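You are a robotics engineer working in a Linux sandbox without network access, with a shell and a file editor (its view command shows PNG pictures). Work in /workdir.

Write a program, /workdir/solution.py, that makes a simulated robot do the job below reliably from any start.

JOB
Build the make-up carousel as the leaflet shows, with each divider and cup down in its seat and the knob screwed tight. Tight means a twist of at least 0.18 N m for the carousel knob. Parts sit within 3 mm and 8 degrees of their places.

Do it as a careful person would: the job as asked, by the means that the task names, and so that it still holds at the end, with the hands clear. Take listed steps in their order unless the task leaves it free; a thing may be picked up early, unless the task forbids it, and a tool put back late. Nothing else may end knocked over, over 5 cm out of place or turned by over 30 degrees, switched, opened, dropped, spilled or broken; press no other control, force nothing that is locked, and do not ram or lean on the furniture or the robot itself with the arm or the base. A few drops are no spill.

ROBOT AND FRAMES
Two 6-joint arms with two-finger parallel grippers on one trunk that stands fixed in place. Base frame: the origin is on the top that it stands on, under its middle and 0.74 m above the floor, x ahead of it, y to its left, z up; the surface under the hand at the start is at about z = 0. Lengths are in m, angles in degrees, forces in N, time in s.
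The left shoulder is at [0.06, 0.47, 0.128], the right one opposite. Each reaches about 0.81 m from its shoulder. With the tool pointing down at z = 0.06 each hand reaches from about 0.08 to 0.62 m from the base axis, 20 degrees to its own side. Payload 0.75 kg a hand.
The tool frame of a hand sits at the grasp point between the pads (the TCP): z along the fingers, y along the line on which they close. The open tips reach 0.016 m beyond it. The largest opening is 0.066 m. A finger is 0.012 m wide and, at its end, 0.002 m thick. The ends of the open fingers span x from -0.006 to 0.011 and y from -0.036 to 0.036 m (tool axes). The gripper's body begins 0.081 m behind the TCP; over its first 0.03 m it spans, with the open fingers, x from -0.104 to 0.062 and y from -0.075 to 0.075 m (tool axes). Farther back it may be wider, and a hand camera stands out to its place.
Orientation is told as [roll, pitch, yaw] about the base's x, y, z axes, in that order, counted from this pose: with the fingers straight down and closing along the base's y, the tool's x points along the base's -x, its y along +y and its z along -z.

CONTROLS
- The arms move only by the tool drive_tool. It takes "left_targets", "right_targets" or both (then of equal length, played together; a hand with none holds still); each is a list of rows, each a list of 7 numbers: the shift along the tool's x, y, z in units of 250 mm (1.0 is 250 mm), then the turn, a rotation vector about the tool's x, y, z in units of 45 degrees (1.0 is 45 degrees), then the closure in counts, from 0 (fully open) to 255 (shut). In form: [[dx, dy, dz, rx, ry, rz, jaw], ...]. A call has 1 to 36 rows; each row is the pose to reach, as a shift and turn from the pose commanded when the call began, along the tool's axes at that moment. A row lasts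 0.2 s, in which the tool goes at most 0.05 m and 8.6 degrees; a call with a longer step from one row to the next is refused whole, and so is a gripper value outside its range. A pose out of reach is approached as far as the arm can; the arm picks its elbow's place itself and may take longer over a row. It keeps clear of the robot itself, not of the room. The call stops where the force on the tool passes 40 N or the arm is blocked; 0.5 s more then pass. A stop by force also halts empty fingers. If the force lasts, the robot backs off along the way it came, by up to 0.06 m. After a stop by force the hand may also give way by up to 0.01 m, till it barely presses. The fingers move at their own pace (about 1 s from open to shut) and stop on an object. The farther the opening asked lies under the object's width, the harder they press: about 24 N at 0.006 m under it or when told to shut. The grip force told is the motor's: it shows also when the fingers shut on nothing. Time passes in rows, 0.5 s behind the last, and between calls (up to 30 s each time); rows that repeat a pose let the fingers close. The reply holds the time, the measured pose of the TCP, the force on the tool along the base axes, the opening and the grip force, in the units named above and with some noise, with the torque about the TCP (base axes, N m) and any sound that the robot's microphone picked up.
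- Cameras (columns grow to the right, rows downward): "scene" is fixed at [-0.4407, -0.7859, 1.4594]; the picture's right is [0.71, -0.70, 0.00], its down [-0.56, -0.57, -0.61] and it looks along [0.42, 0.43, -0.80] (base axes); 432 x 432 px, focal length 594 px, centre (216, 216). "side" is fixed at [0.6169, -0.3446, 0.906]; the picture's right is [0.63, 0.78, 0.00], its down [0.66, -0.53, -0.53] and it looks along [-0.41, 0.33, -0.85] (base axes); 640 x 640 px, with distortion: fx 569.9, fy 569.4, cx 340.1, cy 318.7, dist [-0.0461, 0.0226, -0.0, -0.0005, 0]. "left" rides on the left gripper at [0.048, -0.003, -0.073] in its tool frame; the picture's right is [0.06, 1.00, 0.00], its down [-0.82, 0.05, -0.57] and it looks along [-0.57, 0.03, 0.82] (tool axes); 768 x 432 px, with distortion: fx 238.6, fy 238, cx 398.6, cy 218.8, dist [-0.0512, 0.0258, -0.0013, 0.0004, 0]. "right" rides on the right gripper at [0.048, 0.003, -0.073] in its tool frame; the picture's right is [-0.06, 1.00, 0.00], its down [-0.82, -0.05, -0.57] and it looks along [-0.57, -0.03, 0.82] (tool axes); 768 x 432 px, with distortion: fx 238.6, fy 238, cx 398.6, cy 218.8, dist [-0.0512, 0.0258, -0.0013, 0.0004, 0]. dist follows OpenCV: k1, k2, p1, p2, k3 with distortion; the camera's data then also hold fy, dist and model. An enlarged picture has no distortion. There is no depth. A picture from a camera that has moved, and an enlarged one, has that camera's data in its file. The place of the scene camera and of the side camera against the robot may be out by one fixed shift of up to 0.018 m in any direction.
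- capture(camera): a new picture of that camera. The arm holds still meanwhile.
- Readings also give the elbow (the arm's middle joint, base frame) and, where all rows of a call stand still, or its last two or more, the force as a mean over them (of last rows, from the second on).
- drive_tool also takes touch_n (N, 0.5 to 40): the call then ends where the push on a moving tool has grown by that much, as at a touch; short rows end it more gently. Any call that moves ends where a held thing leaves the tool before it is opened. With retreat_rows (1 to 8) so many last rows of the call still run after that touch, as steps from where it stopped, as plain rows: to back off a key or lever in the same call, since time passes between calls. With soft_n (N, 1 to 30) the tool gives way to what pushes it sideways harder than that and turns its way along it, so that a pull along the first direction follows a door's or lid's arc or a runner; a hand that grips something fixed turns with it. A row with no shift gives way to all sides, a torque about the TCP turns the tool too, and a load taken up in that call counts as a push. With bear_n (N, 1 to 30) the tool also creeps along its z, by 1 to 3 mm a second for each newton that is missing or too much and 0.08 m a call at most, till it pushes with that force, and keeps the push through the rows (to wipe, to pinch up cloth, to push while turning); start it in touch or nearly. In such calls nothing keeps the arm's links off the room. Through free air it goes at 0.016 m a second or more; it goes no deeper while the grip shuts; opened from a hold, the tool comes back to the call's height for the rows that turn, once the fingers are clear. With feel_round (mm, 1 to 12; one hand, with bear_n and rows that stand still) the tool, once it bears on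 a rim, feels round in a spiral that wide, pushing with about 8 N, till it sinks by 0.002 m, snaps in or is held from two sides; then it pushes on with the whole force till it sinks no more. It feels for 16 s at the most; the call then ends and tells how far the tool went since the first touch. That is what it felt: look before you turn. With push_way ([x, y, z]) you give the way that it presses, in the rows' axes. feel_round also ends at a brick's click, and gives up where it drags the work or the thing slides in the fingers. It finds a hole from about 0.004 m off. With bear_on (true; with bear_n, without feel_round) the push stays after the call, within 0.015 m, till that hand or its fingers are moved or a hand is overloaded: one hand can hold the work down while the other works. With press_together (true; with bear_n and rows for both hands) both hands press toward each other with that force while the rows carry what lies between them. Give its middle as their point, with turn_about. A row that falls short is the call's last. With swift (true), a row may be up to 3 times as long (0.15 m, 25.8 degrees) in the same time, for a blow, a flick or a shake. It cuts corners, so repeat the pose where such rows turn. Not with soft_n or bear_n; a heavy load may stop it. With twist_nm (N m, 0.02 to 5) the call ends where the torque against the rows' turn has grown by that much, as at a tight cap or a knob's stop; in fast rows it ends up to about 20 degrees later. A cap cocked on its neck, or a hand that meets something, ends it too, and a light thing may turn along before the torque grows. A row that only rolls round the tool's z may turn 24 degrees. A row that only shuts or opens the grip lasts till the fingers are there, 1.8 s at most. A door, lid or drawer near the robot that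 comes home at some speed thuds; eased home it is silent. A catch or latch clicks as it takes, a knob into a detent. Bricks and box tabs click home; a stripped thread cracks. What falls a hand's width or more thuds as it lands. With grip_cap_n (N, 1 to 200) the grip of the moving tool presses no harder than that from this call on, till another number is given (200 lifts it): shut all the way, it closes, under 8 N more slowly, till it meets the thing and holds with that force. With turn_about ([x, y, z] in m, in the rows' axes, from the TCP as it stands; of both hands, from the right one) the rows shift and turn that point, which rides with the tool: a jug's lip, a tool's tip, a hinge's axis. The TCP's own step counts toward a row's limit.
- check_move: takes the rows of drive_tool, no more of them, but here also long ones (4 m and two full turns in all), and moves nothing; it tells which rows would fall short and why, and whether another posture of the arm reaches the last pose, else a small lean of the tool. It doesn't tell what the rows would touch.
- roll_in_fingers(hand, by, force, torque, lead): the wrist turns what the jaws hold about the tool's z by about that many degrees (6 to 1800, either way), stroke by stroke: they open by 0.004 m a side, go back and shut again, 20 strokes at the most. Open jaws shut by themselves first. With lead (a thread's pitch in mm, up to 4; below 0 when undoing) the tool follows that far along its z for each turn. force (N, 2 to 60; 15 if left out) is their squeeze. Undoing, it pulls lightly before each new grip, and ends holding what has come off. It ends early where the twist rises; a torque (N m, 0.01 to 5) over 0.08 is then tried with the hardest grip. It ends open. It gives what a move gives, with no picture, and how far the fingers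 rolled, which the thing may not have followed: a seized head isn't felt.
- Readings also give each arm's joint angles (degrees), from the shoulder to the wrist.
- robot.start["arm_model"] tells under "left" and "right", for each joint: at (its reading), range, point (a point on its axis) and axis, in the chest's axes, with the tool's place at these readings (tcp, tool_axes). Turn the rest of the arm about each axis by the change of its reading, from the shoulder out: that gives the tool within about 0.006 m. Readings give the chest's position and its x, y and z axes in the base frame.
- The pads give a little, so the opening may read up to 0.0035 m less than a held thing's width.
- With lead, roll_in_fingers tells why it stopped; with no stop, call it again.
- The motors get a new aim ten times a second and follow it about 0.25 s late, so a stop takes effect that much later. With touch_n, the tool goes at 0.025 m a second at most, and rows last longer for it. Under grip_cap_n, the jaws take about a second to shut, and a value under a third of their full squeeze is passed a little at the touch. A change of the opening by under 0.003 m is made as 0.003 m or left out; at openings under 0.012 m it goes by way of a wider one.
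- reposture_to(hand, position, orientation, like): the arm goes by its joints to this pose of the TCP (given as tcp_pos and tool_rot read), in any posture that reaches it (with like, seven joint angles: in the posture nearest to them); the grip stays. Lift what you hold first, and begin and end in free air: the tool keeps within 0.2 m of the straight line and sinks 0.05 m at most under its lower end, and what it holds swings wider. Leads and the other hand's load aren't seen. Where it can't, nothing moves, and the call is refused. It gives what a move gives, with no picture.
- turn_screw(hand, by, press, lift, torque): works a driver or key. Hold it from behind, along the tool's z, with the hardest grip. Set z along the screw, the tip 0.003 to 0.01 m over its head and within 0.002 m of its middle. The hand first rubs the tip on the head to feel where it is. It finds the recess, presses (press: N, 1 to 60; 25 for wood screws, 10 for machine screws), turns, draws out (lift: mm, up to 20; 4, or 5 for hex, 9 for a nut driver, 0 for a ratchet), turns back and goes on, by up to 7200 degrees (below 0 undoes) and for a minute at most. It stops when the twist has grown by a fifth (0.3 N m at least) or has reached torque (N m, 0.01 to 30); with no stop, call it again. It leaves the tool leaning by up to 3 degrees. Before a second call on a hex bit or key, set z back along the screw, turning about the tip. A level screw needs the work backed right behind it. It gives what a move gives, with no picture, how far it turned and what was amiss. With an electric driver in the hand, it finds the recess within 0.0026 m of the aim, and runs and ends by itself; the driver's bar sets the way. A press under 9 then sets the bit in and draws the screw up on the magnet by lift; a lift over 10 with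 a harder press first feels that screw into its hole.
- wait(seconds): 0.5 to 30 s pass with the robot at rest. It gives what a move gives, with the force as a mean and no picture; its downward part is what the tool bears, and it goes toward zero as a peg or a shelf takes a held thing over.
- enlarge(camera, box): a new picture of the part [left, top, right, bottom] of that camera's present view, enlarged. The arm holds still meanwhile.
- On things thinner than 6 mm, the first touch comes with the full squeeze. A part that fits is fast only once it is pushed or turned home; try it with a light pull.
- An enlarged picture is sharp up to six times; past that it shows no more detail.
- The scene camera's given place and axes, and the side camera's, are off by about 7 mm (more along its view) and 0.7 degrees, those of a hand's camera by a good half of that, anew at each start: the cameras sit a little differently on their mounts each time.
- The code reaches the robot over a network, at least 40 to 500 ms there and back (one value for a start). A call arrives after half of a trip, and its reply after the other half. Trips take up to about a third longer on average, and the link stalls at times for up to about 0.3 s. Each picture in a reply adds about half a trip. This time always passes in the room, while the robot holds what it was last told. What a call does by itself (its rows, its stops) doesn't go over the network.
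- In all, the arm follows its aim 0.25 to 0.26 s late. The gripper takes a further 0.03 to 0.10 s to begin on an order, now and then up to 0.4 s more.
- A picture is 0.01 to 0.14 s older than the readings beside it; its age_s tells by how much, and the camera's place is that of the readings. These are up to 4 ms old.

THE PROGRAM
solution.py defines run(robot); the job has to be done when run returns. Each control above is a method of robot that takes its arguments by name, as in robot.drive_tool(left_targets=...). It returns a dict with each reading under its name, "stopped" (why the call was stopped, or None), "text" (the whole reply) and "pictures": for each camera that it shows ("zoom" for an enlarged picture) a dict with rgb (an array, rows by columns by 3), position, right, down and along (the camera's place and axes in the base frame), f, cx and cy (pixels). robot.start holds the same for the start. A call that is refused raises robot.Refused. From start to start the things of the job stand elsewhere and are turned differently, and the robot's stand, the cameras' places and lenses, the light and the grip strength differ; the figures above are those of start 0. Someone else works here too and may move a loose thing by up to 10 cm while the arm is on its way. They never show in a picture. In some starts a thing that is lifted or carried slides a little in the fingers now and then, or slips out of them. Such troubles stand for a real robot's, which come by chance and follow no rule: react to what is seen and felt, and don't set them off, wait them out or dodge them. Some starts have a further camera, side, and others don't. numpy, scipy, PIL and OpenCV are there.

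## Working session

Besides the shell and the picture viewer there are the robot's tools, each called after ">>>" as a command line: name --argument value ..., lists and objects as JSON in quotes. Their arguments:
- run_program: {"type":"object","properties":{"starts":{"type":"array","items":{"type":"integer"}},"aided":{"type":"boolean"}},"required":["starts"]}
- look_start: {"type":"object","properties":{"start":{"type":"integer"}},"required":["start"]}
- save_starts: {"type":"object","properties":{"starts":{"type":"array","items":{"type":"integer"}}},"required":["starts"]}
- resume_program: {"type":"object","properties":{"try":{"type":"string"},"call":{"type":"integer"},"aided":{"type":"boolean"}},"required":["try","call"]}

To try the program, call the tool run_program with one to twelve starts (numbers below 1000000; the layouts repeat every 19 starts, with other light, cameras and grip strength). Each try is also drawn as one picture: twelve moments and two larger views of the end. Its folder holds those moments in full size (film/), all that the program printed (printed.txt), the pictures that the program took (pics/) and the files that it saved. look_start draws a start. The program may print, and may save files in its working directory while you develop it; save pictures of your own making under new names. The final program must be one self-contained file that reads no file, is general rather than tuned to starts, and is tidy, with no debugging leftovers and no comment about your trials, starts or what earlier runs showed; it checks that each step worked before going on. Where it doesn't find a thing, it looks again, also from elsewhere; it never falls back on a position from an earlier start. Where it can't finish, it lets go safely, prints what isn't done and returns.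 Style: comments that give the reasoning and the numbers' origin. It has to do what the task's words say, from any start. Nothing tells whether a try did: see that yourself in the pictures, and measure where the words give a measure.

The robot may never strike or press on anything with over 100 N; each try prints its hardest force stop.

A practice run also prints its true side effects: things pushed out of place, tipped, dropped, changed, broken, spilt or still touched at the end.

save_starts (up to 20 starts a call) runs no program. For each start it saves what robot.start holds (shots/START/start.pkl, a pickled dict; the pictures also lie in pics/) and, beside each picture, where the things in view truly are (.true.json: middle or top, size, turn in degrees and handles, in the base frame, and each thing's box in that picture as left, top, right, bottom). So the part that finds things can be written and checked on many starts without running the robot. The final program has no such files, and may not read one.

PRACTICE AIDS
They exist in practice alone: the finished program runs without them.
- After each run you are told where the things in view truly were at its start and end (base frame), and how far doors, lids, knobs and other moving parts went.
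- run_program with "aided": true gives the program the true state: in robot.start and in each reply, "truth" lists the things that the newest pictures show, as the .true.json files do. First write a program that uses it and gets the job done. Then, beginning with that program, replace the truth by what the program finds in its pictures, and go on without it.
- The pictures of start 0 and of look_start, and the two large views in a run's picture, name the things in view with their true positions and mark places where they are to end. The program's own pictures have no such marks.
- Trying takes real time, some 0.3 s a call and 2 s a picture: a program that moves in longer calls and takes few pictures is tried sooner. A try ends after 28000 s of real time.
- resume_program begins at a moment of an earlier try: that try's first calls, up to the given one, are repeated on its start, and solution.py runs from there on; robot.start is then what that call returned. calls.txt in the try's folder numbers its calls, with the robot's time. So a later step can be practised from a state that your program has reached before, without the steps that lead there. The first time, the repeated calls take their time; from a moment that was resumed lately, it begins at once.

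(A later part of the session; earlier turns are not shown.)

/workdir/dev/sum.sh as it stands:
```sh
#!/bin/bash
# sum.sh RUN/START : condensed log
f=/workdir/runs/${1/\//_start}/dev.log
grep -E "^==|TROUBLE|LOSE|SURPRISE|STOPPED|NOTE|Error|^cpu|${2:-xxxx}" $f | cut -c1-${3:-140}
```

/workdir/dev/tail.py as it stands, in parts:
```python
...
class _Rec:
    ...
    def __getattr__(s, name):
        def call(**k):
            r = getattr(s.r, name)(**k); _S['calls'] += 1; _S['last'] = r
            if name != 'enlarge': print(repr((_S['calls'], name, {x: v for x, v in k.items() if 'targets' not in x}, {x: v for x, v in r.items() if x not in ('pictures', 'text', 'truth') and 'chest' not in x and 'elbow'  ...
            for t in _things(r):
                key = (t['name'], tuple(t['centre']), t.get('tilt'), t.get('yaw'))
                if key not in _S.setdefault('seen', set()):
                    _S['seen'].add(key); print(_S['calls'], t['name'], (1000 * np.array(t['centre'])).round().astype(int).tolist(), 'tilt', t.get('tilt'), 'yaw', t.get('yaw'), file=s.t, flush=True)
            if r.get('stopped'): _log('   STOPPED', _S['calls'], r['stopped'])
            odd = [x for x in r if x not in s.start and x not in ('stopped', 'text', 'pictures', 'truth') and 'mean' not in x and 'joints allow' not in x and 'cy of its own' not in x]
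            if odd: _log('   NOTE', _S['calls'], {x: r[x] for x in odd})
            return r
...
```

>>> run_program --starts '[34,43,44,47,51,45,48,30,35,40,41,42]' --aided true

```text
start 34: the program ran to its end; ended at 1889 s after 1195 calls; force stops 0; side effects: none; picture: runs/030_start34/film.png
truly, at the start (base frame, m): carousel foot middle [0.32, 0.068, 0.026], turned -90.0 degrees; glide ring middle [0.224, 0.187, 0.011], turned 0.0 degrees; turntable tray middle [0.406, 0.28, 0.079], turned -85.0 degrees; carousel divider middle [0.237, 0.421, 0.035], turned 1.0 degrees; carousel divider middle [0.238, 0.371, 0.035], turned 1.0 degrees; carousel divider middle [0.238, 0.321, 0.035], turned 1.0 degrees; carousel divider middle [0.239, 0.271, 0.035], turned 1.0 degrees; carousel sleeve middle [0.275, -0.043, 0.023], turned 66.0 degrees; cup tray middle [0.408, -0.207, 0.016], turned -90.0 degrees; brush cup middle [0.194, -0.063, 0.029], turned 93.0 degrees; brush cup middle [0.23, -0.121, 0.029], turned -90.0 degrees; brush cup middle [0.253, -0.184, 0.029], turned -111.0 degrees; brush cup middle [0.2, -0.188, 0.029], turned -66.0 degrees; carousel sleeve middle [0.305, -0.104, 0.023], turned -154.0 degrees; ring dish middle [0.448, -0.021, 0.014], turned 71.0 degrees; carousel knob middle [0.422, 0.123, 0.016], turned -12.0 degrees
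truly, at the end (base frame, m): carousel foot middle [0.321, 0.071, 0.026], turned -90.0 degrees; glide ring middle [0.321, 0.07, 0.021], turned -46.0 degrees; turntable tray middle [0.321, 0.071, 0.098], turned -89.0 degrees; carousel divider middle [0.321, 0.023, 0.057], turned 91.0 degrees; carousel divider middle [0.273, 0.068, 0.057], turned 1.0 degrees; carousel divider middle [0.368, 0.071, 0.057], turned -180.0 degrees; carousel divider middle [0.32, 0.118, 0.057], turned -90.0 degrees; carousel sleeve middle [0.321, 0.071, 0.126], turned 90.0 degrees; cup tray middle [0.321, 0.071, 0.099], turned 2.0 degrees; brush cup middle [0.287, 0.035, 0.115], turned 82.0 degrees; brush cup middle [0.284, 0.106, 0.115], turned -75.0 degrees; brush cup middle [0.355, 0.107, 0.115], turned -126.0 degrees; brush cup middle [0.357, 0.037, 0.115], turned -32.0 degrees; carousel sleeve middle [0.321, 0.071, 0.072], turned -90.0 degrees; ring dish middle [0.321, 0.071, 0.151], turned 90.0 degrees; carousel knob middle [0.321, 0.071, 0.174], turned 5.0 degrees

start 43: the program ran to its end; ended at 1210 s after 792 calls; force stops 0; side effects: none; picture: runs/030_start43/film.png
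truly, at the start (base frame, m): carousel foot middle [0.322, 0.08, 0.026], turned -90.0 degrees; glide ring middle [0.217, 0.195, 0.011], turned 85.0 degrees; turntable tray middle [0.392, 0.309, 0.079], turned -92.0 degrees; carousel divider middle [0.242, 0.426, 0.035], turned -2.0 degrees; carousel divider middle [0.24, 0.376, 0.035], turned -2.0 degrees; carousel divider middle [0.238, 0.326, 0.035], turned -2.0 degrees; carousel divider middle [0.236, 0.276, 0.035], turned -2.0 degrees; carousel sleeve middle [0.29, 0.001, 0.017], turned 81.0 degrees; cup tray middle [0.408, -0.207, 0.016], turned -90.0 degrees; brush cup middle [0.319, -0.08, 0.029], turned -19.0 degrees; brush cup middle [0.235, -0.133, 0.029], turned -79.0 degrees; brush cup middle [0.23, -0.189, 0.029], turned -90.0 degrees; brush cup middle [0.082, -0.29, 0.023], turned -127.0 degrees; carousel sleeve middle [0.289, -0.157, 0.023], turned -76.0 degrees; ring dish middle [0.423, -0.051, 0.014], turned -48.0 degrees; carousel knob middle [0.454, 0.082, 0.016], turned 98.0 degrees
truly, at the end (base frame, m): carousel foot middle [0.322, 0.078, 0.026], turned -90.0 degrees; glide ring middle [0.322, 0.077, 0.021], turned 22.0 degrees; turntable tray middle [0.322, 0.077, 0.098], turned 70.0 degrees; carousel divider middle [0.338, 0.122, 0.057], turned -110.0 degrees; carousel divider middle [0.367, 0.061, 0.057], turned 160.0 degrees; carousel divider middle [0.307, 0.032, 0.057], turned 70.0 degrees; carousel divider middle [0.278, 0.093, 0.057], turned -20.0 degrees; carousel sleeve middle [0.288, -0.001, 0.011], turned -7.0 degrees; cup tray middle [0.135, 0.163, 0.014], turned 179.0 degrees; brush cup middle [0.319, -0.08, 0.029], turned -19.0 degrees; brush cup middle [0.235, -0.133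, 0.029], turned -79.0 degrees; brush cup middle [0.23, -0.189, 0.029], turned -90.0 degrees; brush cup middle [0.082, -0.29, 0.023], turned -127.0 degrees; carousel sleeve middle [0.323, 0.077, 0.072], turned 161.0 degrees; ring dish middle [0.423, -0.051, 0.014], turned -48.0 degrees; carousel knob middle [0.454, 0.082, 0.016], turned 98.0 degrees
Stopped because the right arm stopped: None. Not in place: cup tray, sleeve, cup, cup, cup, cup, dish, knob. The knob is not tight.

start 44: the program ran to its end; ended at 1490 s after 1027 calls; force stops 0; side effects: none; picture: runs/030_start44/film.png
truly, at the start (base frame, m): carousel foot middle [0.315, -0.016, 0.026], turned -92.0 degrees; glide ring middle [0.282, 0.094, 0.011], turned 179.0 degrees; turntable tray middle [0.397, 0.215, 0.079], turned -90.0 degrees; carousel divider middle [0.242, 0.325, 0.035], turned 0.0 degrees; carousel divider middle [0.242, 0.275, 0.035], turned 0.0 degrees; carousel divider middle [0.242, 0.225, 0.035], turned 0.0 degrees; carousel divider middle [0.242, 0.175, 0.035], turned 0.0 degrees; carousel sleeve middle [0.333, -0.185, 0.023], turned 89.0 degrees; cup tray middle [0.408, -0.307, 0.016], turned -90.0 degrees; brush cup middle [0.205, -0.137, 0.029], turned 35.0 degrees; brush cup middle [0.23, -0.221, 0.029], turned -90.0 degrees; brush cup middle [0.281, -0.281, 0.029], turned -17.0 degrees; brush cup middle [0.153, -0.281, 0.023], turned -21.0 degrees; carousel sleeve middle [0.224, -0.316, 0.023], turned 84.0 degrees; ring dish middle [0.44, -0.024, 0.008], turned -48.0 degrees; carousel knob middle [0.44, -0.094, 0.014], turned 38.0 degrees
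truly, at the end (base frame, m): carousel foot middle [0.316, -0.018, 0.026], turned -92.0 degrees; glide ring middle [0.315, -0.019, 0.021], turned 178.0 degrees; turntable tray middle [0.316, -0.018, 0.098], turned -102.0 degrees; carousel divider middle [0.27, -0.008, 0.057], turned -12.0 degrees; carousel divider middle [0.306, -0.065, 0.057], turned 78.0 degrees; carousel divider middle [0.326, 0.028, 0.057], turned -102.0 degrees; carousel divider middle [0.363, -0.029, 0.057], turned 168.0 degrees; carousel sleeve middle [0.316, -0.018, 0.126], turned 78.0 degrees; cup tray middle [0.316, -0.019, 0.099], turned -12.0 degrees; brush cup middle [0.343, -0.061, 0.115], turned 52.0 degrees; brush cup middle [0.359, 0.008, 0.115], turned -101.0 degrees; brush cup middle [0.274, -0.046, 0.115], turned 1.0 degrees; brush cup middle [0.289, 0.024, 0.115], turned 12.0 degrees; carousel sleeve middle [0.316, -0.018, 0.072], turned 167.0 degrees; ring dish middle [0.44, -0.024, 0.008], turned -48.0 degrees; carousel knob middle [0.44, -0.094, 0.014], turned 38.0 degrees
Stopped because no way to grip a dish. Not in place: dish, knob. The knob is not tight.

start 47: the program crashed; ended at 902 s after 519 calls; force stops 0; side effects: none; picture: runs/030_start47/film.png
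truly, at the start (base frame, m): carousel foot middle [0.322, 0.03, 0.026], turned -90.0 degrees; glide ring middle [0.255, 0.142, 0.011], turned -98.0 degrees; turntable tray middle [0.377, 0.267, 0.079], turned -87.0 degrees; carousel divider middle [0.217, 0.369, 0.035], turned 3.0 degrees; carousel divider middle [0.219, 0.319, 0.035], turned 3.0 degrees; carousel divider middle [0.222, 0.269, 0.035], turned 3.0 degrees; carousel divider middle [0.225, 0.219, 0.035], turned 3.0 degrees; carousel sleeve middle [0.156, -0.186, 0.011], turned 85.0 degrees; cup tray middle [0.408, -0.257, 0.016], turned -90.0 degrees; brush cup middle [0.195, -0.074, 0.029], turned -46.0 degrees; brush cup middle [0.236, -0.176, 0.029], turned -128.0 degrees; brush cup middle [0.302, -0.253, 0.029], turned -95.0 degrees; brush cup middle [0.183, -0.347, 0.026], turned 49.0 degrees; carousel sleeve middle [0.326, -0.157, 0.023], turned -6.0 degrees; ring dish middle [0.445, 0.01, 0.008], turned 77.0 degrees; carousel knob middle [0.483, -0.087, 0.022], turned -2.0 degrees
truly, at the end (base frame, m): carousel foot middle [0.323, 0.026, 0.026], turned -90.0 degrees; glide ring middle [0.323, 0.026, 0.021], turned -113.0 degrees; turntable tray middle [0.323, 0.026, 0.098], turned 52.0 degrees; carousel divider middle [0.362, -0.001, 0.057], turned 142.0 degrees; carousel divider middle [0.22, 0.322, 0.035], turned 2.0 degrees; carousel divider middle [0.333, 0.073, 0.057], turned -102.0 degrees; carousel divider middle [0.276, 0.034, 0.057], turned -11.0 degrees; carousel sleeve middle [0.156, -0.186, 0.011], turned 85.0 degrees; cup tray middle [0.408, -0.257, 0.016], turned -90.0 degrees; brush cup middle [0.195, -0.074, 0.029], turned -46.0 degrees; brush cup middle [0.236, -0.176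, 0.029], turned -128.0 degrees; brush cup middle [0.302, -0.253, 0.029], turned -95.0 degrees; brush cup middle [0.183, -0.347, 0.026], turned 49.0 degrees; carousel sleeve middle [0.324, 0.026, 0.072], turned -128.0 degrees; ring dish middle [0.445, 0.01, 0.008], turned 77.0 degrees; carousel knob middle [0.483, -0.087, 0.022], turned -2.0 degrees
Traceback (most recent call last):
  File "solution.py", line 1880, in run
    finally: _flush(); _state(); _log(f"cpu {_time.process_time() - _S['t0']:.0f}")
                       ~~~~~~^^
  File "solution.py", line 1865, in _state
    for p in sc.parts: _log('PART', p.kind, *(() if p.T is None else (p.middle(), f'lean {lean(p.place()) / DEG:.1f} yaw {bearing(p.place()[:, 0]) / DEG:.0f}')))
                                                                      ~~~~~~~~^^
  File "solution.py", line 512, in middle
    return apply(self.place(), self.shape.middle)
                 ~~~~~~~~~~^^
  File "solution.py", line 458, in place
    return self.T if self.parent is None else self.parent.place() @ self.T
                                              ~~~~~~~~~~~~~~~~~~~~^~~~~~~~
ValueError: matmul: Input operand 0 does not have enough dimensions (has 0, gufunc core with signature (n?,k),(k,m?)->(n?,m?) requires 1)

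start 51: the program crashed; ended at 459 s after 156 calls; force stops 0; side effects: none; picture: runs/030_start51/film.png
truly, at the start (base frame, m): carousel foot middle [0.376, -0.027, 0.026], turned 0.0 degrees; glide ring middle [0.194, 0.094, 0.011], turned -13.0 degrees; turntable tray middle [0.397, 0.215, 0.079], turned -90.0 degrees; carousel divider middle [0.242, 0.325, 0.035], turned 0.0 degrees; carousel divider middle [0.242, 0.275, 0.035], turned 0.0 degrees; carousel divider middle [0.242, 0.225, 0.035], turned 0.0 degrees; carousel divider middle [0.242, 0.175, 0.035], turned 0.0 degrees; carousel sleeve middle [0.276, -0.149, 0.023], turned 54.0 degrees; cup tray middle [0.408, -0.307, 0.016], turned -90.0 degrees; brush cup middle [0.185, -0.108, 0.026], turned 177.0 degrees; brush cup middle [0.23, -0.221, 0.029], turned -90.0 degrees; brush cup middle [0.262, -0.298, 0.029], turned 86.0 degrees; brush cup middle [0.146, -0.303, 0.023], turned -45.0 degrees; carousel sleeve middle [0.294, -0.201, 0.023], turned -171.0 degrees; ring dish middle [0.438, -0.14, 0.014], turned -1.0 degrees; carousel knob middle [0.362, -0.135, 0.022], turned 147.0 degrees
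truly, at the end (base frame, m): carousel foot middle [0.376, -0.027, 0.026], turned 0.0 degrees; glide ring middle [0.376, -0.027, 0.021], turned -29.0 degrees; turntable tray middle [0.403, 0.072, 0.089], turned -142.0 degrees; carousel divider middle [0.242, 0.325, 0.035], turned 0.0 degrees; carousel divider middle [0.242, 0.275, 0.035], turned 0.0 degrees; carousel divider middle [0.242, 0.225, 0.035], turned 0.0 degrees; carousel divider middle [0.242, 0.175, 0.035], turned 0.0 degrees; carousel sleeve middle [0.276, -0.149, 0.023], turned 54.0 degrees; cup tray middle [0.408, -0.307, 0.016], turned -90.0 degrees; brush cup middle [0.185, -0.108, 0.026], turned 177.0 degrees; brush cup middle [0.23, -0.221, 0.029], turned -90.0 degrees; brush cup middle [0.262, -0.298, 0.029], turned 86.0 degrees; brush cup middle [0.146, -0.303, 0.023], turned -45.0 degrees; carousel sleeve middle [0.294, -0.201, 0.023], turned -171.0 degrees; ring dish middle [0.438, -0.14, 0.014], turned -1.0 degrees; carousel knob middle [0.362, -0.135, 0.022], turned 147.0 degrees
Traceback (most recent call last):
  File "solution.py", line 1880, in run
    finally: _flush(); _state(); _log(f"cpu {_time.process_time() - _S['t0']:.0f}")
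                       ~~~~~~^^
  File "solution.py", line 1865, in _state
    for p in sc.parts: _log('PART', p.kind, *(() if p.T is None else (p.middle(), f'lean {lean(p.place()) / DEG:.1f} yaw {bearing(p.place()[:, 0]) / DEG:.0f}')))
                                                                      ~~~~~~~~^^
  File "solution.py", line 512, in middle
    return apply(self.place(), self.shape.middle)
                 ~~~~~~~~~~^^
  File "solution.py", line 458, in place
    return self.T if self.parent is None else self.parent.place() @ self.T
                                              ~~~~~~~~~~~~~~~~~~~~^~~~~~~~
ValueError: matmul: Input operand 0 does not have enough dimensions (has 0, gufunc core with signature (n?,k),(k,m?)->(n?,m?) requires 1)

start 45: the program ran to its end; ended at 1621 s after 1259 calls; force stops 0; side effects: none; picture: runs/030_start45/film.png
truly, at the start (base frame, m): carousel foot middle [0.324, -0.019, 0.026], turned -87.0 degrees; glide ring middle [0.242, 0.115, 0.011], turned -90.0 degrees; turntable tray middle [0.385, 0.161, 0.079], turned 93.0 degrees; carousel divider middle [0.242, 0.325, 0.035], turned 0.0 degrees; carousel divider middle [0.242, 0.275, 0.035], turned 0.0 degrees; carousel divider middle [0.242, 0.225, 0.035], turned 0.0 degrees; carousel divider middle [0.242, 0.175, 0.035], turned 0.0 degrees; carousel sleeve middle [0.274, -0.122, 0.023], turned 147.0 degrees; cup tray middle [0.408, -0.307, 0.016], turned -90.0 degrees; brush cup middle [0.208, -0.145, 0.029], turned -80.0 degrees; brush cup middle [0.297, -0.309, 0.029], turned -14.0 degrees; brush cup middle [0.23, -0.289, 0.029], turned -90.0 degrees; brush cup middle [0.143, -0.307, 0.023], turned -71.0 degrees; carousel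 sleeve middle [0.302, -0.225, 0.023], turned -90.0 degrees; ring dish middle [0.452, -0.165, 0.014], turned -90.0 degrees; carousel knob middle [0.477, -0.011, 0.016], turned 156.0 degrees
truly, at the end (base frame, m): carousel foot middle [0.322, -0.022, 0.026], turned -85.0 degrees; glide ring middle [0.321, -0.022, 0.021], turned -130.0 degrees; turntable tray middle [0.322, -0.022, 0.098], turned 89.0 degrees; carousel divider middle [0.323, 0.025, 0.057], turned -91.0 degrees; carousel divider middle [0.274, -0.019, 0.057], turned -1.0 degrees; carousel divider middle [0.37, -0.023, 0.057], turned 179.0 degrees; carousel divider middle [0.133, -0.059, 0.032], turned 85.0 degrees; carousel sleeve middle [0.322, -0.022, 0.072], turned 179.0 degrees; cup tray middle [0.408, -0.307, 0.016], turned -90.0 degrees; brush cup middle [0.208, -0.145, 0.029], turned -80.0 degrees; brush cup middle [0.297, -0.309, 0.029], turned -14.0 degrees; brush cup middle [0.23, -0.289, 0.029], turned -90.0 degrees; brush cup middle [0.143, -0.307, 0.023], turned -71.0 degrees; carousel sleeve middle [0.302, -0.225, 0.023], turned -90.0 degrees; ring dish middle [0.452, -0.165, 0.014], turned -90.0 degrees; carousel knob middle [0.477, -0.011, 0.016], turned 156.0 degrees
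Stopped because the divider does not go in. Not in place: divider, cup tray, sleeve, cup, cup, cup, cup, dish, knob. The knob is not tight.

start 48: the program ran to its end; ended at 1452 s after 1169 calls; force stops 0; side effects: none; picture: runs/030_start48/film.png
truly, at the start (base frame, m): carousel foot middle [0.323, -0.013, 0.026], turned -90.0 degrees; glide ring middle [0.35, 0.3, 0.011], turned -29.0 degrees; turntable tray middle [0.397, 0.168, 0.079], turned 97.0 degrees; carousel divider middle [0.222, 0.322, 0.035], turned 2.0 degrees; carousel divider middle [0.224, 0.272, 0.035], turned 2.0 degrees; carousel divider middle [0.226, 0.222, 0.035], turned 2.0 degrees; carousel divider middle [0.228, 0.173, 0.035], turned 2.0 degrees; carousel sleeve middle [0.201, -0.198, 0.023], turned -162.0 degrees; cup tray middle [0.408, -0.307, 0.016], turned -90.0 degrees; brush cup middle [0.248, -0.147, 0.029], turned -94.0 degrees; brush cup middle [0.291, -0.31, 0.029], turned 10.0 degrees; brush cup middle [0.23, -0.289, 0.029], turned -90.0 degrees; brush cup middle [0.154, -0.333, 0.023], turned -16.0 degrees; carousel sleeve middle [0.305, -0.248, 0.023], turned 56.0 degrees; ring dish middle [0.396, -0.141, 0.014], turned 6.0 degrees; carousel knob middle [0.454, 0.002, 0.016], turned 162.0 degrees
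truly, at the end (base frame, m): carousel foot middle [0.322, -0.044, 0.026], turned -89.0 degrees; glide ring middle [0.322, -0.043, 0.021], turned -124.0 degrees; turntable tray middle [0.322, -0.044, 0.098], turned -23.0 degrees; carousel divider middle [0.124, -0.086, 0.032], turned 92.0 degrees; carousel divider middle [0.278, -0.023, 0.057], turned -23.0 degrees; carousel divider middle [0.339, 0.002, 0.057], turned -113.0 degrees; carousel divider middle [0.366, -0.063, 0.057], turned 157.0 degrees; carousel sleeve middle [0.322, -0.045, 0.072], turned 67.0 degrees; cup tray middle [0.408, -0.307, 0.016], turned -90.0 degrees; brush cup middle [0.248, -0.147, 0.029], turned -94.0 degrees; brush cup middle [0.291, -0.31, 0.029], turned 10.0 degrees; brush cup middle [0.23, -0.289, 0.029], turned -90.0 degrees; brush cup middle [0.154, -0.333, 0.023], turned -16.0 degrees; carousel sleeve middle [0.305, -0.248, 0.023], turned 56.0 degrees; ring dish middle [0.396, -0.141, 0.014], turned 6.0 degrees; carousel knob middle [0.454, 0.002, 0.016], turned 162.0 degrees
Stopped because the divider does not go in. Not in place: divider, cup tray, sleeve, cup, cup, cup, cup, dish, knob. The knob is not tight.

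start 30: the program ran to its end; ended at 1956 s after 1200 calls; force stops 0; side effects: none; picture: runs/030_start30/film.png
truly, at the start (base frame, m): carousel foot middle [0.226, 0.046, 0.026], turned 89.0 degrees; glide ring middle [0.16, 0.171, 0.011], turned -61.0 degrees; turntable tray middle [0.361, 0.243, 0.079], turned -90.0 degrees; carousel divider middle [0.191, 0.377, 0.035], turned 1.0 degrees; carousel divider middle [0.192, 0.327, 0.035], turned 1.0 degrees; carousel divider middle [0.193, 0.277, 0.035], turned 1.0 degrees; carousel divider middle [0.194, 0.227, 0.035], turned 1.0 degrees; carousel sleeve middle [0.293, -0.067, 0.023], turned -102.0 degrees; cup tray middle [0.353, -0.246, 0.016], turned -87.0 degrees; brush cup middle [0.145, -0.093, 0.029], turned -142.0 degrees; brush cup middle [0.171, -0.168, 0.029], turned -87.0 degrees; brush cup middle [0.174, -0.236, 0.029], turned -87.0 degrees; brush cup middle [0.123, -0.339, 0.026], turned 24.0 degrees; carousel sleeve middle [0.242, -0.213, 0.023], turned 97.0 degrees; ring dish middle [0.4, 0.049, 0.008], turned 6.0 degrees; carousel knob middle [0.365, -0.07, 0.022], turned 50.0 degrees
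truly, at the end (base frame, m): carousel foot middle [0.226, 0.046, 0.026], turned 89.0 degrees; glide ring middle [0.226, 0.046, 0.021], turned -71.0 degrees; turntable tray middle [0.226, 0.046, 0.098], turned -85.0 degrees; carousel divider middle [0.222, 0.093, 0.057], turned 95.0 degrees; carousel divider middle [0.273, 0.05, 0.057], turned 4.0 degrees; carousel divider middle [0.178, 0.042, 0.057], turned 5.0 degrees; carousel divider middle [0.229, -0.003, 0.057], turned 95.0 degrees; carousel sleeve middle [0.226, 0.046, 0.126], turned -86.0 degrees; cup tray middle [0.226, 0.046, 0.099], turned 4.0 degrees; brush cup middle [0.194, 0.008, 0.115], turned -146.0 degrees; brush cup middle [0.263, 0.013, 0.115], turned -69.0 degrees; brush cup middle [0.259, 0.083, 0.115], turned -90.0 degrees; brush cup middle [0.188, 0.078, 0.115], turned -73.0 degrees; carousel sleeve middle [0.225, 0.046, 0.072], turned -176.0 degrees; ring dish middle [0.226, 0.046, 0.151], turned 4.0 degrees; carousel knob middle [0.226, 0.046, 0.174], turned 82.0 degrees

start 35: the program ran to its end; ended at 1903 s after 1200 calls; force stops 0; side effects: none; picture: runs/030_start35/film.png
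truly, at the start (base frame, m): carousel foot middle [0.294, -0.012, 0.026], turned -88.0 degrees; glide ring middle [0.198, 0.108, 0.011], turned -85.0 degrees; turntable tray middle [0.393, 0.213, 0.079], turned -91.0 degrees; carousel divider middle [0.239, 0.324, 0.035], turned -1.0 degrees; carousel divider middle [0.239, 0.274, 0.035], turned -1.0 degrees; carousel divider middle [0.238, 0.224, 0.035], turned -1.0 degrees; carousel divider middle [0.238, 0.174, 0.035], turned -1.0 degrees; carousel sleeve middle [0.334, -0.141, 0.023], turned -118.0 degrees; cup tray middle [0.408, -0.307, 0.016], turned -90.0 degrees; brush cup middle [0.181, -0.149, 0.027], turned -79.0 degrees; brush cup middle [0.281, -0.202, 0.029], turned 13.0 degrees; brush cup middle [0.23, -0.289, 0.029], turned -90.0 degrees; brush cup middle [0.181, -0.37, 0.027], turned 97.0 degrees; carousel sleeve middle [0.283, -0.309, 0.023], turned -65.0 degrees; ring dish middle [0.459, -0.182, 0.014], turned -37.0 degrees; carousel knob middle [0.423, -0.06, 0.016], turned -142.0 degrees
truly, at the end (base frame, m): carousel foot middle [0.293, -0.016, 0.026], turned -88.0 degrees; glide ring middle [0.294, -0.015, 0.021], turned -113.0 degrees; turntable tray middle [0.293, -0.016, 0.098], turned -85.0 degrees; carousel divider middle [0.246, -0.02, 0.057], turned 5.0 degrees; carousel divider middle [0.297, -0.063, 0.057], turned 95.0 degrees; carousel divider middle [0.34, -0.012, 0.057], turned -175.0 degrees; carousel divider middle [0.289, 0.032, 0.057], turned -84.0 degrees; carousel sleeve middle [0.293, -0.016, 0.072], turned 5.0 degrees; cup tray middle [0.293, -0.016, 0.099], turned 4.0 degrees; brush cup middle [0.331, -0.048, 0.115], turned -164.0 degrees; brush cup middle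 [0.326, 0.022, 0.115], turned 29.0 degrees; brush cup middle [0.261, -0.054, 0.115], turned -71.0 degrees; brush cup middle [0.256, 0.017, 0.115], turned 25.0 degrees; carousel sleeve middle [0.293, -0.016, 0.126], turned 4.0 degrees; ring dish middle [0.293, -0.016, 0.151], turned 4.0 degrees; carousel knob middle [0.293, -0.016, 0.174], turned 164.0 degrees

start 40: the program ran to its end; ended at 4898 s after 2698 calls; force stops 0; side effects: mc fin1 is still touched; picture: runs/030_start40/film.png
truly, at the start (base frame, m): carousel foot middle [0.252, 0.037, 0.026], turned -83.0 degrees; glide ring middle [0.192, 0.165, 0.011], turned -90.0 degrees; turntable tray middle [0.347, 0.265, 0.079], turned -90.0 degrees; carousel divider middle [0.192, 0.375, 0.035], turned 0.0 degrees; carousel divider middle [0.192, 0.325, 0.035], turned 0.0 degrees; carousel divider middle [0.192, 0.275, 0.035], turned 0.0 degrees; carousel divider middle [0.192, 0.225, 0.035], turned 0.0 degrees; carousel sleeve middle [0.194, -0.071, 0.023], turned 76.0 degrees; cup tray middle [0.358, -0.257, 0.016], turned -90.0 degrees; brush cup middle [0.206, -0.117, 0.029], turned -173.0 degrees; brush cup middle [0.218, -0.177, 0.029], turned 12.0 degrees; brush cup middle [0.18, -0.239, 0.029], turned -90.0 degrees; brush cup middle [0.085, -0.304, 0.023], turned -105.0 degrees; carousel sleeve middle [0.236, -0.264, 0.023], turned -77.0 degrees; ring dish middle [0.408, -0.023, 0.008], turned -5.0 degrees; carousel knob middle [0.406, -0.148, 0.022], turned -32.0 degrees
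truly, at the end (base frame, m): carousel foot middle [0.18, 0.042, 0.026], turned -77.0 degrees; glide ring middle [0.181, 0.041, 0.021], turned -135.0 degrees; turntable tray middle [0.18, 0.042, 0.098], turned -135.0 degrees; carousel divider middle [0.3, 0.184, 0.29], turned 3.0 degrees; carousel divider middle [0.216, 0.01, 0.057], turned -45.0 degrees; carousel divider middle [0.145, 0.074, 0.057], turned -45.0 degrees; carousel divider middle [0.148, 0.007, 0.057], turned 45.0 degrees; carousel sleeve middle [0.194, -0.071, 0.023], turned 76.0 degrees; cup tray middle [0.358, -0.257, 0.016], turned -90.0 degrees; brush cup middle [0.206, -0.117, 0.029], turned -172.0 degrees; brush cup middle [0.218, -0.177, 0.029], turned 13.0 degrees; brush cup middle [0.18, -0.239, 0.029], turned -90.0 degrees; brush cup middle [0.085, -0.304, 0.023], turned -105.0 degrees; carousel sleeve middle [0.18, 0.042, 0.072], turned 45.0 degrees; ring dish middle [0.408, -0.023, 0.008], turned -5.0 degrees; carousel knob middle [0.406, -0.148, 0.022], turned -32.0 degrees
Stopped because the left arm stopped: None. Not in place: divider, cup tray, sleeve, cup, cup, cup, cup, dish, knob. The knob is not tight.

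start 41: the program ran to its end; ended at 1025 s after 724 calls; force stops 1, the hardest at 40 N; side effects: none; picture: runs/030_start41/film.png
truly, at the start (base frame, m): carousel foot middle [0.257, 0.038, 0.026], turned -93.0 degrees; glide ring middle [0.218, 0.16, 0.011], turned -63.0 degrees; turntable tray middle [0.358, 0.288, 0.079], turned 3.0 degrees; carousel divider middle [0.192, 0.375, 0.035], turned 0.0 degrees; carousel divider middle [0.192, 0.325, 0.035], turned 0.0 degrees; carousel divider middle [0.192, 0.275, 0.035], turned 0.0 degrees; carousel divider middle [0.192, 0.225, 0.035], turned 0.0 degrees; carousel sleeve middle [0.228, -0.314, 0.023], turned 120.0 degrees; cup tray middle [0.349, -0.249, 0.016], turned -88.0 degrees; brush cup middle [0.136, -0.1, 0.029], turned 0.0 degrees; brush cup middle [0.185, -0.169, 0.029], turned 40.0 degrees; brush cup middle [0.245, -0.243, 0.029], turned -1.0 degrees; brush cup middle [0.151, -0.356, 0.026], turned -60.0 degrees; carousel sleeve middle [0.24, -0.171, 0.023], turned -88.0 degrees; ring dish middle [0.347, -0.099, 0.014], turned 30.0 degrees; carousel knob middle [0.374, 0.036, 0.016], turned -128.0 degrees
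truly, at the end (base frame, m): carousel foot middle [0.253, -0.012, 0.026], turned -94.0 degrees; glide ring middle [0.253, -0.012, 0.021], turned -103.0 degrees; turntable tray middle [0.253, -0.012, 0.098], turned -59.0 degrees; carousel divider middle [0.206, 0.382, 0.035], turned 2.0 degrees; carousel divider middle [0.207, 0.332, 0.035], turned 2.0 degrees; carousel divider middle [0.342, 0.246, 0.008], turned 88.0 degrees; carousel divider middle [0.211, 0.232, 0.035], turned 2.0 degrees; carousel sleeve middle [0.231, -0.329, 0.023], turned 122.0 degrees; cup tray middle [0.35, -0.262, 0.016], turned -86.0 degrees; brush cup middle [0.135, -0.118, 0.029], turned 1.0 degrees; brush cup middle [0.185, -0.186, 0.029], turned 42.0 degrees; brush cup middle [0.246, -0.258, 0.029], turned 0.0 degrees; brush cup middle [0.154, -0.372, 0.026], turned -58.0 degrees; carousel sleeve middle [0.253, -0.012, 0.072], turned -59.0 degrees; ring dish middle [0.344, -0.112, 0.014], turned 31.0 degrees; carousel knob middle [0.374, 0.036, 0.016], turned -128.0 degrees
Stopped because the left arm stopped: None. Not in place: divider, divider, divider, divider, cup tray, sleeve, cup, cup, cup, cup, dish, knob. The knob is not tight.

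start 42: the program ran to its end; ended at 2077 s after 1228 calls; force stops 0; side effects: none; picture: runs/030_start42/film.png
truly, at the start (base frame, m): carousel foot middle [0.343, 0.031, 0.026], turned 177.0 degrees; glide ring middle [0.217, 0.123, 0.01], turned -87.0 degrees; turntable tray middle [0.358, 0.246, 0.079], turned 178.0 degrees; carousel divider middle [0.19, 0.371, 0.035], turned 0.0 degrees; carousel divider middle [0.19, 0.321, 0.035], turned 0.0 degrees; carousel divider middle [0.191, 0.271, 0.035], turned 0.0 degrees; carousel divider middle [0.191, 0.221, 0.035], turned 0.0 degrees; carousel sleeve middle [0.253, -0.103, 0.023], turned -89.0 degrees; cup tray middle [0.362, -0.253, 0.016], turned -89.0 degrees; brush cup middle [0.181, -0.102, 0.029], turned -89.0 degrees; brush cup middle [0.182, -0.17, 0.029], turned -89.0 degrees; brush cup middle [0.216, -0.25, 0.029], turned 152.0 degrees; brush cup middle [0.199, -0.321, 0.029], turned 78.0 degrees; carousel sleeve middle [0.23, -0.198, 0.023], turned -121.0 degrees; ring dish middle [0.406, -0.097, 0.014], turned 12.0 degrees; carousel knob middle [0.328, -0.111, 0.022], turned 91.0 degrees
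truly, at the end (base frame, m): carousel foot middle [0.343, 0.03, 0.026], turned 177.0 degrees; glide ring middle [0.343, 0.03, 0.021], turned -52.0 degrees; turntable tray middle [0.343, 0.03, 0.098], turned 178.0 degrees; carousel divider middle [0.345, 0.077, 0.057], turned -92.0 degrees; carousel divider middle [0.341, -0.018, 0.057], turned 88.0 degrees; carousel divider middle [0.294, 0.029, 0.057], turned -2.0 degrees; carousel divider middle [0.39, 0.028, 0.057], turned 178.0 degrees; carousel sleeve middle [0.343, 0.03, 0.072], turned -2.0 degrees; cup tray middle [0.343, 0.03, 0.099], turned 0.0 degrees; brush cup middle [0.308, 0.066, 0.115], turned -76.0 degrees; brush cup middle [0.307, -0.005, 0.115], turned -88.0 degrees; brush cup middle [0.378, -0.005, 0.115], turned -165.0 degrees; brush cup middle [0.378, 0.065, 0.115], turned 163.0 degrees; carousel sleeve middle [0.343, 0.03, 0.126], turned -91.0 degrees; ring dish middle [0.343, 0.03, 0.151], turned -4.0 degrees; carousel knob middle [0.343, 0.03, 0.174], turned 26.0 degrees
```

```bash
cd /workdir; for s in 43 44 47 51 41; do echo "#### $s"; dev/sum.sh 030/$s xxx 150 | grep -vE "== (insert|mount)" | tail -22; done
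```

```text
#### 43
== fetch divider left [238. 373.  35.] tilt 10 q [-36. -14. 138.  13.  49. -32.]
== spin 90 call 531
== fetch divider left [235. 322.  35.] tilt 20 q [-56. -11. 138.  29.  44. -64.]
== spin 90 call 630
== fetch divider left [232. 272.  34.] tilt 20 q [-66.  -3. 132.  35.  45. -78.]
== fetch cup tray right [ 402. -212.   16.] tilt 30 q [  31.   52.   60.   13.   91. -150.]
   NOTE 743 {'right hand out of reach, approached as far as the arm can': 'row 12 (row 12: joint 5 at its end (1 is at the shoulder); short by 0.005 m
!! TROUBLE the right arm stopped: None
   NOTE 745 {'right hand out of reach, approached as far as the arm can': 'row 1 (row 1: joint 5 at its end (1 is at the shoulder); short by 0.01 m an
!! TROUBLE the right arm stopped: None
   NOTE 747 {'right hand out of reach, approached as far as the arm can': 'row 1 (row 1: joint 5 at its end (1 is at the shoulder); short by 0.008 m a
!! TROUBLE the right arm stopped: None
   NOTE 749 {'right hand out of reach, approached as far as the arm can': 'row 1 (row 1: joint 5 at its end (1 is at the shoulder); short by 0.008 m a
!! TROUBLE the right arm stopped: None
   NOTE 751 {'right hand out of reach, approached as far as the arm can': 'row 1 (row 1: joint 5 at its end (1 is at the shoulder); short by 0.009 m a
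!! TROUBLE the right arm stopped: None
   NOTE 753 {'right hand out of reach, approached as far as the arm can': 'row 1 (row 1: joint 5 at its end (1 is at the shoulder); short by 0.011 m a
!! TROUBLE the right arm stopped: None
   NOTE 755 {'right hand out of reach, approached as far as the arm can': 'row 1 (row 1: joint 5 at its end (1 is at the shoulder); short by 0.01 m an
!! TROUBLE the right arm stopped: None
== set down call 756
cpu 101
#### 44
== fetch cup right [ 281. -276.   29.] tilt 20 q [ 41.  -1. 132.  -1.  30. -11.]
   SURPRISE cup tray
   SURPRISE cup tray
== fetch cup right [ 230. -216.   28.] tilt 20 q [ 56.   1. 130.  -2.  30. -10.]
   SURPRISE cup tray
   SURPRISE cup tray
== fetch cup right [ 153. -277.   22.] tilt 10 q [ 65. -11. 139.  -4.  43.  -3.]
   LOSE dish [438. -17.   7.]
!! TROUBLE no way to grip a dish
   LOSE dish [438. -17.   7.]
!! TROUBLE no way to grip a dish
   LOSE dish [438. -17.   7.]
!! TROUBLE no way to grip a dish
   LOSE dish [438. -17.   7.]
!! TROUBLE no way to grip a dish
   LOSE dish [438. -17.   7.]
!! TROUBLE no way to grip a dish
   LOSE dish [438. -17.   7.]
!! TROUBLE no way to grip a dish
   LOSE dish [438. -17.   7.]
!! TROUBLE no way to grip a dish
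cpu 156
#### 47
   SURPRISE cup
== fetch ring left [257. 144.  10.] tilt 10 q [-59.  22. 108.   2.  41.   3.]
== fetch turntable left [379. 269.  79.] tilt 20 q [-40.   8. 104.  18.  55. -50.]
== fetch sleeve right [ 328. -155.   22.] tilt 20 q [ 44.  23. 104.  18.  40. -54.]
== fetch divider left [218. 371.  34.] tilt 10 q [-41. -18. 140.  11.  52. -48.]
== spin -90 call 326
== fetch divider left [223. 271.  35.] tilt 20 q [-67.  -3. 130.  28.  49. -86.]
   SURPRISE turntable
   SURPRISE turntable
== fetch divider left [225. 221.  35.] tilt 20 q [-70.   6. 121.  27.  51. -87.]
== spin -90 call 510
   LOSE turntable [324.  28.  98.]
!! TROUBLE the turntable has been moved
   LOSE foot [324.  34.  25.]
TypeError: 'NoneType' object is not subscriptable
#### 51
== fetch ring right [196.  92.  10.] tilt 20 q [77. 48. 64.  3. 49.  7.]
== fetch turntable left [405. 211.  79.] tilt 20 q [-44.  17.  93.  17.  58. -52.]
   STOPPED 152 stopped in row 28 (left hand): the held thing left the tool; the commanded pose is now the measured one
   NOTE 152 {'stopped in row 28 (left hand)': 'the held thing left the tool; the commanded pose is now the measured one'}
!! TROUBLE the turntable has slipped out
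   LOSE turntable [408.  41. 147.]
   LOSE foot [384. -32.  25.]
TypeError: 'NoneType' object is not subscriptable
#### 41
   NOTE 703 {'stops so far': '1, the hardest at 40 N'}
   NOTE 704 {'stops so far': '1, the hardest at 40 N'}
   NOTE 705 {'stops so far': '1, the hardest at 40 N'}
   NOTE 706 {'stops so far': '1, the hardest at 40 N'}
   NOTE 707 {'stops so far': '1, the hardest at 40 N'}
   NOTE 708 {'stops so far': '1, the hardest at 40 N'}
   NOTE 709 {'stops so far': '1, the hardest at 40 N'}
   NOTE 710 {'stops so far': '1, the hardest at 40 N'}
   NOTE 711 {'stops so far': '1, the hardest at 40 N'}
   NOTE 712 {'stops so far': '1, the hardest at 40 N'}
   NOTE 713 {'stops so far': '1, the hardest at 40 N'}
   NOTE 714 {'stops so far': '1, the hardest at 40 N'}
   NOTE 715 {'stops so far': '1, the hardest at 40 N'}
   NOTE 716 {'stops so far': '1, the hardest at 40 N'}
   NOTE 717 {'stops so far': '1, the hardest at 40 N'}
   NOTE 718 {'stops so far': '1, the hardest at 40 N'}
   NOTE 719 {'stops so far': '1, the hardest at 40 N'}
   NOTE 720 {'stops so far': '1, the hardest at 40 N'}
   NOTE 721 {'stops so far': '1, the hardest at 40 N'}
   NOTE 722 {'stops so far': '1, the hardest at 40 N'}
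   NOTE 724 {'stops so far': '1, the hardest at 40 N'}
cpu 87
```

```bash
cd /workdir; sed -i "s/and 'cy of its own' not in x\]/and 'cy of its own' not in x and 'so far' not in x]/; s/if p.T is None else (p.middle()/if not p.is_known() else (p.middle()/" dev/tail.py; sed -i 's/| cut -c1/| grep -v "so far" | cut -c1/' dev/sum.sh; for s in 41 45 48 40; do echo "#### $s"; dev/sum.sh 030/$s xxx 150 | grep -vE "== (mount)" | uniq -c | sed 's/^ *//' | head -34; done
```

```text
#### 41
1    SURPRISE divider
1 == fetch ring left [217. 157.   9.] tilt 10 q [-60.  15. 118.  -9.  35.  17.]
1 !! TROUBLE the fingers missed the ring
1 == fetch ring left [217. 158.  10.] tilt 0 q [-62.  21. 108.  -3.  50. -50.]
1    SURPRISE ring
1 == insert ring in hand [-0.41  0.63 -0.78  0.29  0.12  0.08]
1 == fetch turntable left [358. 286.  79.] tilt 20 q [-39.   2. 110.  14.  53. -52.]
1    SURPRISE turntable
1 == insert turntable in hand [-0.81  0.5  -1.24  0.03  0.01 -0.03]
1 == fetch sleeve left [ 240. -174.   23.] tilt 30 q [-71.  61.  41. -12.  49.  18.]
1 == insert sleeve in hand [ 0.72  0.5  -0.79 -0.12 -0.05  0.  ]
1 == fetch divider left [192. 272.  34.] tilt 20 q [-73.  -7. 134.  23.  49. -91.]
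1    SURPRISE divider
1 == insert divider in hand [-1.82  0.75 -0.88  0.22  0.46 -0.4 ]
5    SURPRISE turntable
1 !! TROUBLE the divider does not go in
1 == insert divider in hand [-2.4   0.64 -1.12  0.67 -0.48  0.19]
2    SURPRISE turntable
1    SURPRISE divider
3    SURPRISE turntable
1 !! TROUBLE the divider does not go in
1    STOPPED 472 stopped in row 12 (left hand): the force on the tool passed its limit at 40 N (the readings are from after the stop) (hand on the other
1 !! TROUBLE the left arm stopped: stopped in row 12 (left hand): the force on the tool passed its limit at 40 N (the readings are from after the stop) 
1 == set down call 473
1 == fetch divider left [401. 299.  40.] tilt 20 q [-31.  11. 114.  15.  37. -45.]
1 == insert divider in hand [-3.41  0.33  1.17 -0.34  2.24 -0.07]
1    SURPRISE turntable
1 !! TROUBLE the divider does not go in
1 == insert divider in hand [-1.91  0.33  1.8  -0.1   0.86 -0.05]
1 !! TROUBLE the divider does not go in
1 == insert divider in hand [-1.38  0.37  1.8  -0.35 -0.22  0.04]
1 !! TROUBLE the left arm stopped: None
1 == set down call 693
1 cpu 87
#### 45
1    SURPRISE sleeve
1    LOSE sleeve [ 314. -215.   -5.]
1 == fetch ring right [243. 114.  10.] tilt 20 q [72. 55. 53.  1. 52. -2.]
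1 == insert ring in hand [-1.61 -0.07 -0.5  -0.14 -0.35 -0.02]
1 == fetch turntable left [386. 161.  79.] tilt 20 q [-37.  22.  86. -17.  60.  59.]
1 == insert turntable in hand [ 0.6  -0.49 -0.69  0.05 -0.17 -0.17]
1 == fetch sleeve right [ 275. -123.   23.] tilt 20 q [ 59.  19. 109.  -1.  31.   4.]
1 == insert sleeve in hand [-1.06 -0.08  0.33 -0.07  0.07  0.04]
1 == fetch divider left [245. 326.  19.] tilt 20 q [-53.  -9. 139.  26.  40. -69.]
1    SURPRISE divider
1 == insert divider in hand [  0.13  -0.23 -11.44   0.3   -0.31  -0.47]
1 == spin -90 call 320
1 == fetch divider left [244. 274.  32.] tilt 20 q [-61.  -2. 131.  27.  45. -78.]
1 == insert divider in hand [ 0.39 -0.13  0.38  0.28 -0.06 -0.49]
1 == spin -90 call 408
1 == fetch divider left [243. 225.  34.] tilt 20 q [-66.   6. 122.  26.  47. -80.]
1 == insert divider in hand [ 0.52 -0.16 -1.85  0.36 -0.57 -0.46]
1 !! TROUBLE the divider is not down in its seat
1 == fetch divider left [324.  27.  56.] tilt 40 q [-51.  28.  96. -48.  29.  83.]
1 == insert divider in hand [ 1.61 -0.34 -1.46 -0.22 -0.4  -0.37]
1 == fetch divider left [243. 174.  35.] tilt 20 q [-70.  13. 112.  25.  50. -83.]
1 == insert divider in hand [-0.21 -0.37 -2.19  0.22 -0.04 -0.38]
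1    SURPRISE divider
1    SURPRISE turntable
1 !! TROUBLE the divider does not go in
1 == insert divider in hand [ 0.89  0.08 -2.26  1.97 -5.44 -0.04]
2    SURPRISE divider
2    SURPRISE turntable
1    SURPRISE divider
5    SURPRISE turntable
1 !! TROUBLE the divider does not go in
1 == set down call 767
1 == spin 90 call 787
1    SURPRISE turntable
#### 48
1 == fetch ring left [357. 295.  10.] tilt 10 q [-30.  16. 117.   1.  39.   0.]
1 == insert ring in hand [ 0.71 -0.85 -0.44 -0.09 -0.19 -0.13]
1 == fetch turntable left [404. 163.  79.] tilt 20 q [-35.  23.  84. -16.  62.  53.]
1 == insert turntable in hand [ 1.02 -0.77 -0.69  0.04 -0.05 -0.03]
1    SURPRISE turntable
1 == fetch sleeve left [ 204. -203.   23.] tilt 40 q [-79.  60.  47.   9.  35. -13.]
1 == insert sleeve in hand [ 2.51 -0.72 -0.75  0.09  0.06  0.05]
1 == fetch divider left [234. 167.  34.] tilt 20 q [-72.  14. 111.  26.  53. -91.]
1 == insert divider in hand [ 1.24 -0.78 -0.75 -0.04 -0.55  0.36]
1 == spin -90 call 324
1 == fetch divider left [232. 218.  35.] tilt 20 q [-70.   6. 121.  27.  51. -90.]
1 == insert divider in hand [ 0.37 -0.87 -1.29  0.09 -0.34  0.47]
1 == spin -90 call 411
1 == fetch divider left [230. 267.  35.] tilt 20 q [-67.  -3. 131.  29.  49. -89.]
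1 == insert divider in hand [ 0.64 -0.98 -0.58 -0.07  0.18  0.46]
1 == spin -90 call 497
1 == fetch divider left [227. 317.  36.] tilt 10 q [-51.  -9. 133.  13.  52. -62.]
1 == insert divider in hand [-0.93 -0.99 -1.1  -0.07  0.25  0.42]
4    SURPRISE turntable
1 !! TROUBLE the divider does not go in
1 == insert divider in hand [-1.33 -1.11 -0.45  0.33  0.57  0.86]
3    SURPRISE turntable
1 !! TROUBLE the divider does not go in
1 == insert divider in hand [-1.16 -1.35 -1.29  0.76  0.66  1.55]
1    SURPRISE turntable
1 !! TROUBLE the divider does not go in
1 == insert divider in hand [-0.47 -0.85 -1.93  1.72  0.47  0.64]
1    SURPRISE turntable
1    SURPRISE divider
1    SURPRISE turntable
1    SURPRISE divider
1    SURPRISE turntable
1 !! TROUBLE the divider is not down in its seat
1 == spin -90 call 816
#### 40
1 == fetch ring left [193. 162.   9.] tilt 10 q [-65.  12. 120.  -6.  35.   0.]
1 == insert ring in hand [-2.08 -0.07 -0.88 -0.07 -0.11  0.08]
1 == fetch turntable left [354. 233.  79.] tilt 20 q [-45.   7. 105.  12.  54. -48.]
1 == insert turntable in hand [-1.77 -0.02 -1.11  0.27 -0.15 -0.12]
1 == fetch sleeve right [ 236. -267.   23.] tilt 20 q [ 59.  -1. 134. -22.  36.  66.]
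1 == insert sleeve in hand [ 0.28  0.14 -0.51  0.12  0.1   0.15]
1 == fetch divider left [192. 273.  34.] tilt 20 q [-71.  -8. 134.  19.  49. -81.]
1 == insert divider in hand [-0.69 -0.01 -1.19  0.22  0.45 -0.64]
1 == spin -90 call 334
1 == fetch divider left [192. 222.  34.] tilt 20 q [-75.   1. 126.  19.  49. -85.]
1 == insert divider in hand [-0.61 -0.21 -0.74  0.29  0.5  -0.32]
1 == spin -90 call 421
1 == fetch divider left [192. 323.  34.] tilt 10 q [-38.  -5. 130. -13.  62. 152.]
1 == insert divider in hand [-2.21  0.31 -0.69  0.37  1.37 -0.18]
1 == spin -90 call 511
1 == fetch divider left [192. 374.  36.] tilt 30 q [-19.   2. 128. -16.  75.  -9.]
2    SURPRISE divider
1 == insert divider in hand [ 0.96  0.4   0.98 -3.11 -0.64 -1.13]
1    SURPRISE turntable
1 !! TROUBLE the divider does not go in
1 == insert divider in hand [ 0.53  0.08  0.98 -3.28 -0.41 -0.63]
1    SURPRISE turntable
1    SURPRISE divider
7    SURPRISE turntable
1 !! TROUBLE the divider does not go in
1    NOTE 712 {'left hand out of reach, approached as far as the arm can': 'row 8 (row 8: joint 6 at its end (1 is at the shoulder); short by 0.007 m an
1 !! TROUBLE the left arm stopped: None
1    NOTE 713 {'left hand out of reach, approached as far as the arm can': 'row 3 (row 3: joint 6 at its end (1 is at the shoulder); short by 0.013 m an
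1 !! TROUBLE the left arm stopped: None
1 == set down call 714
1 !! TROUBLE no place to put the divider down
1 == set down call 1246
1    NOTE 1685 {'left hand out of reach, approached as far as the arm can': 'row 18 (row 18: joint 5 at its end (1 is at the shoulder); short by 0.016 m
1 !! TROUBLE the left arm stopped: None
```

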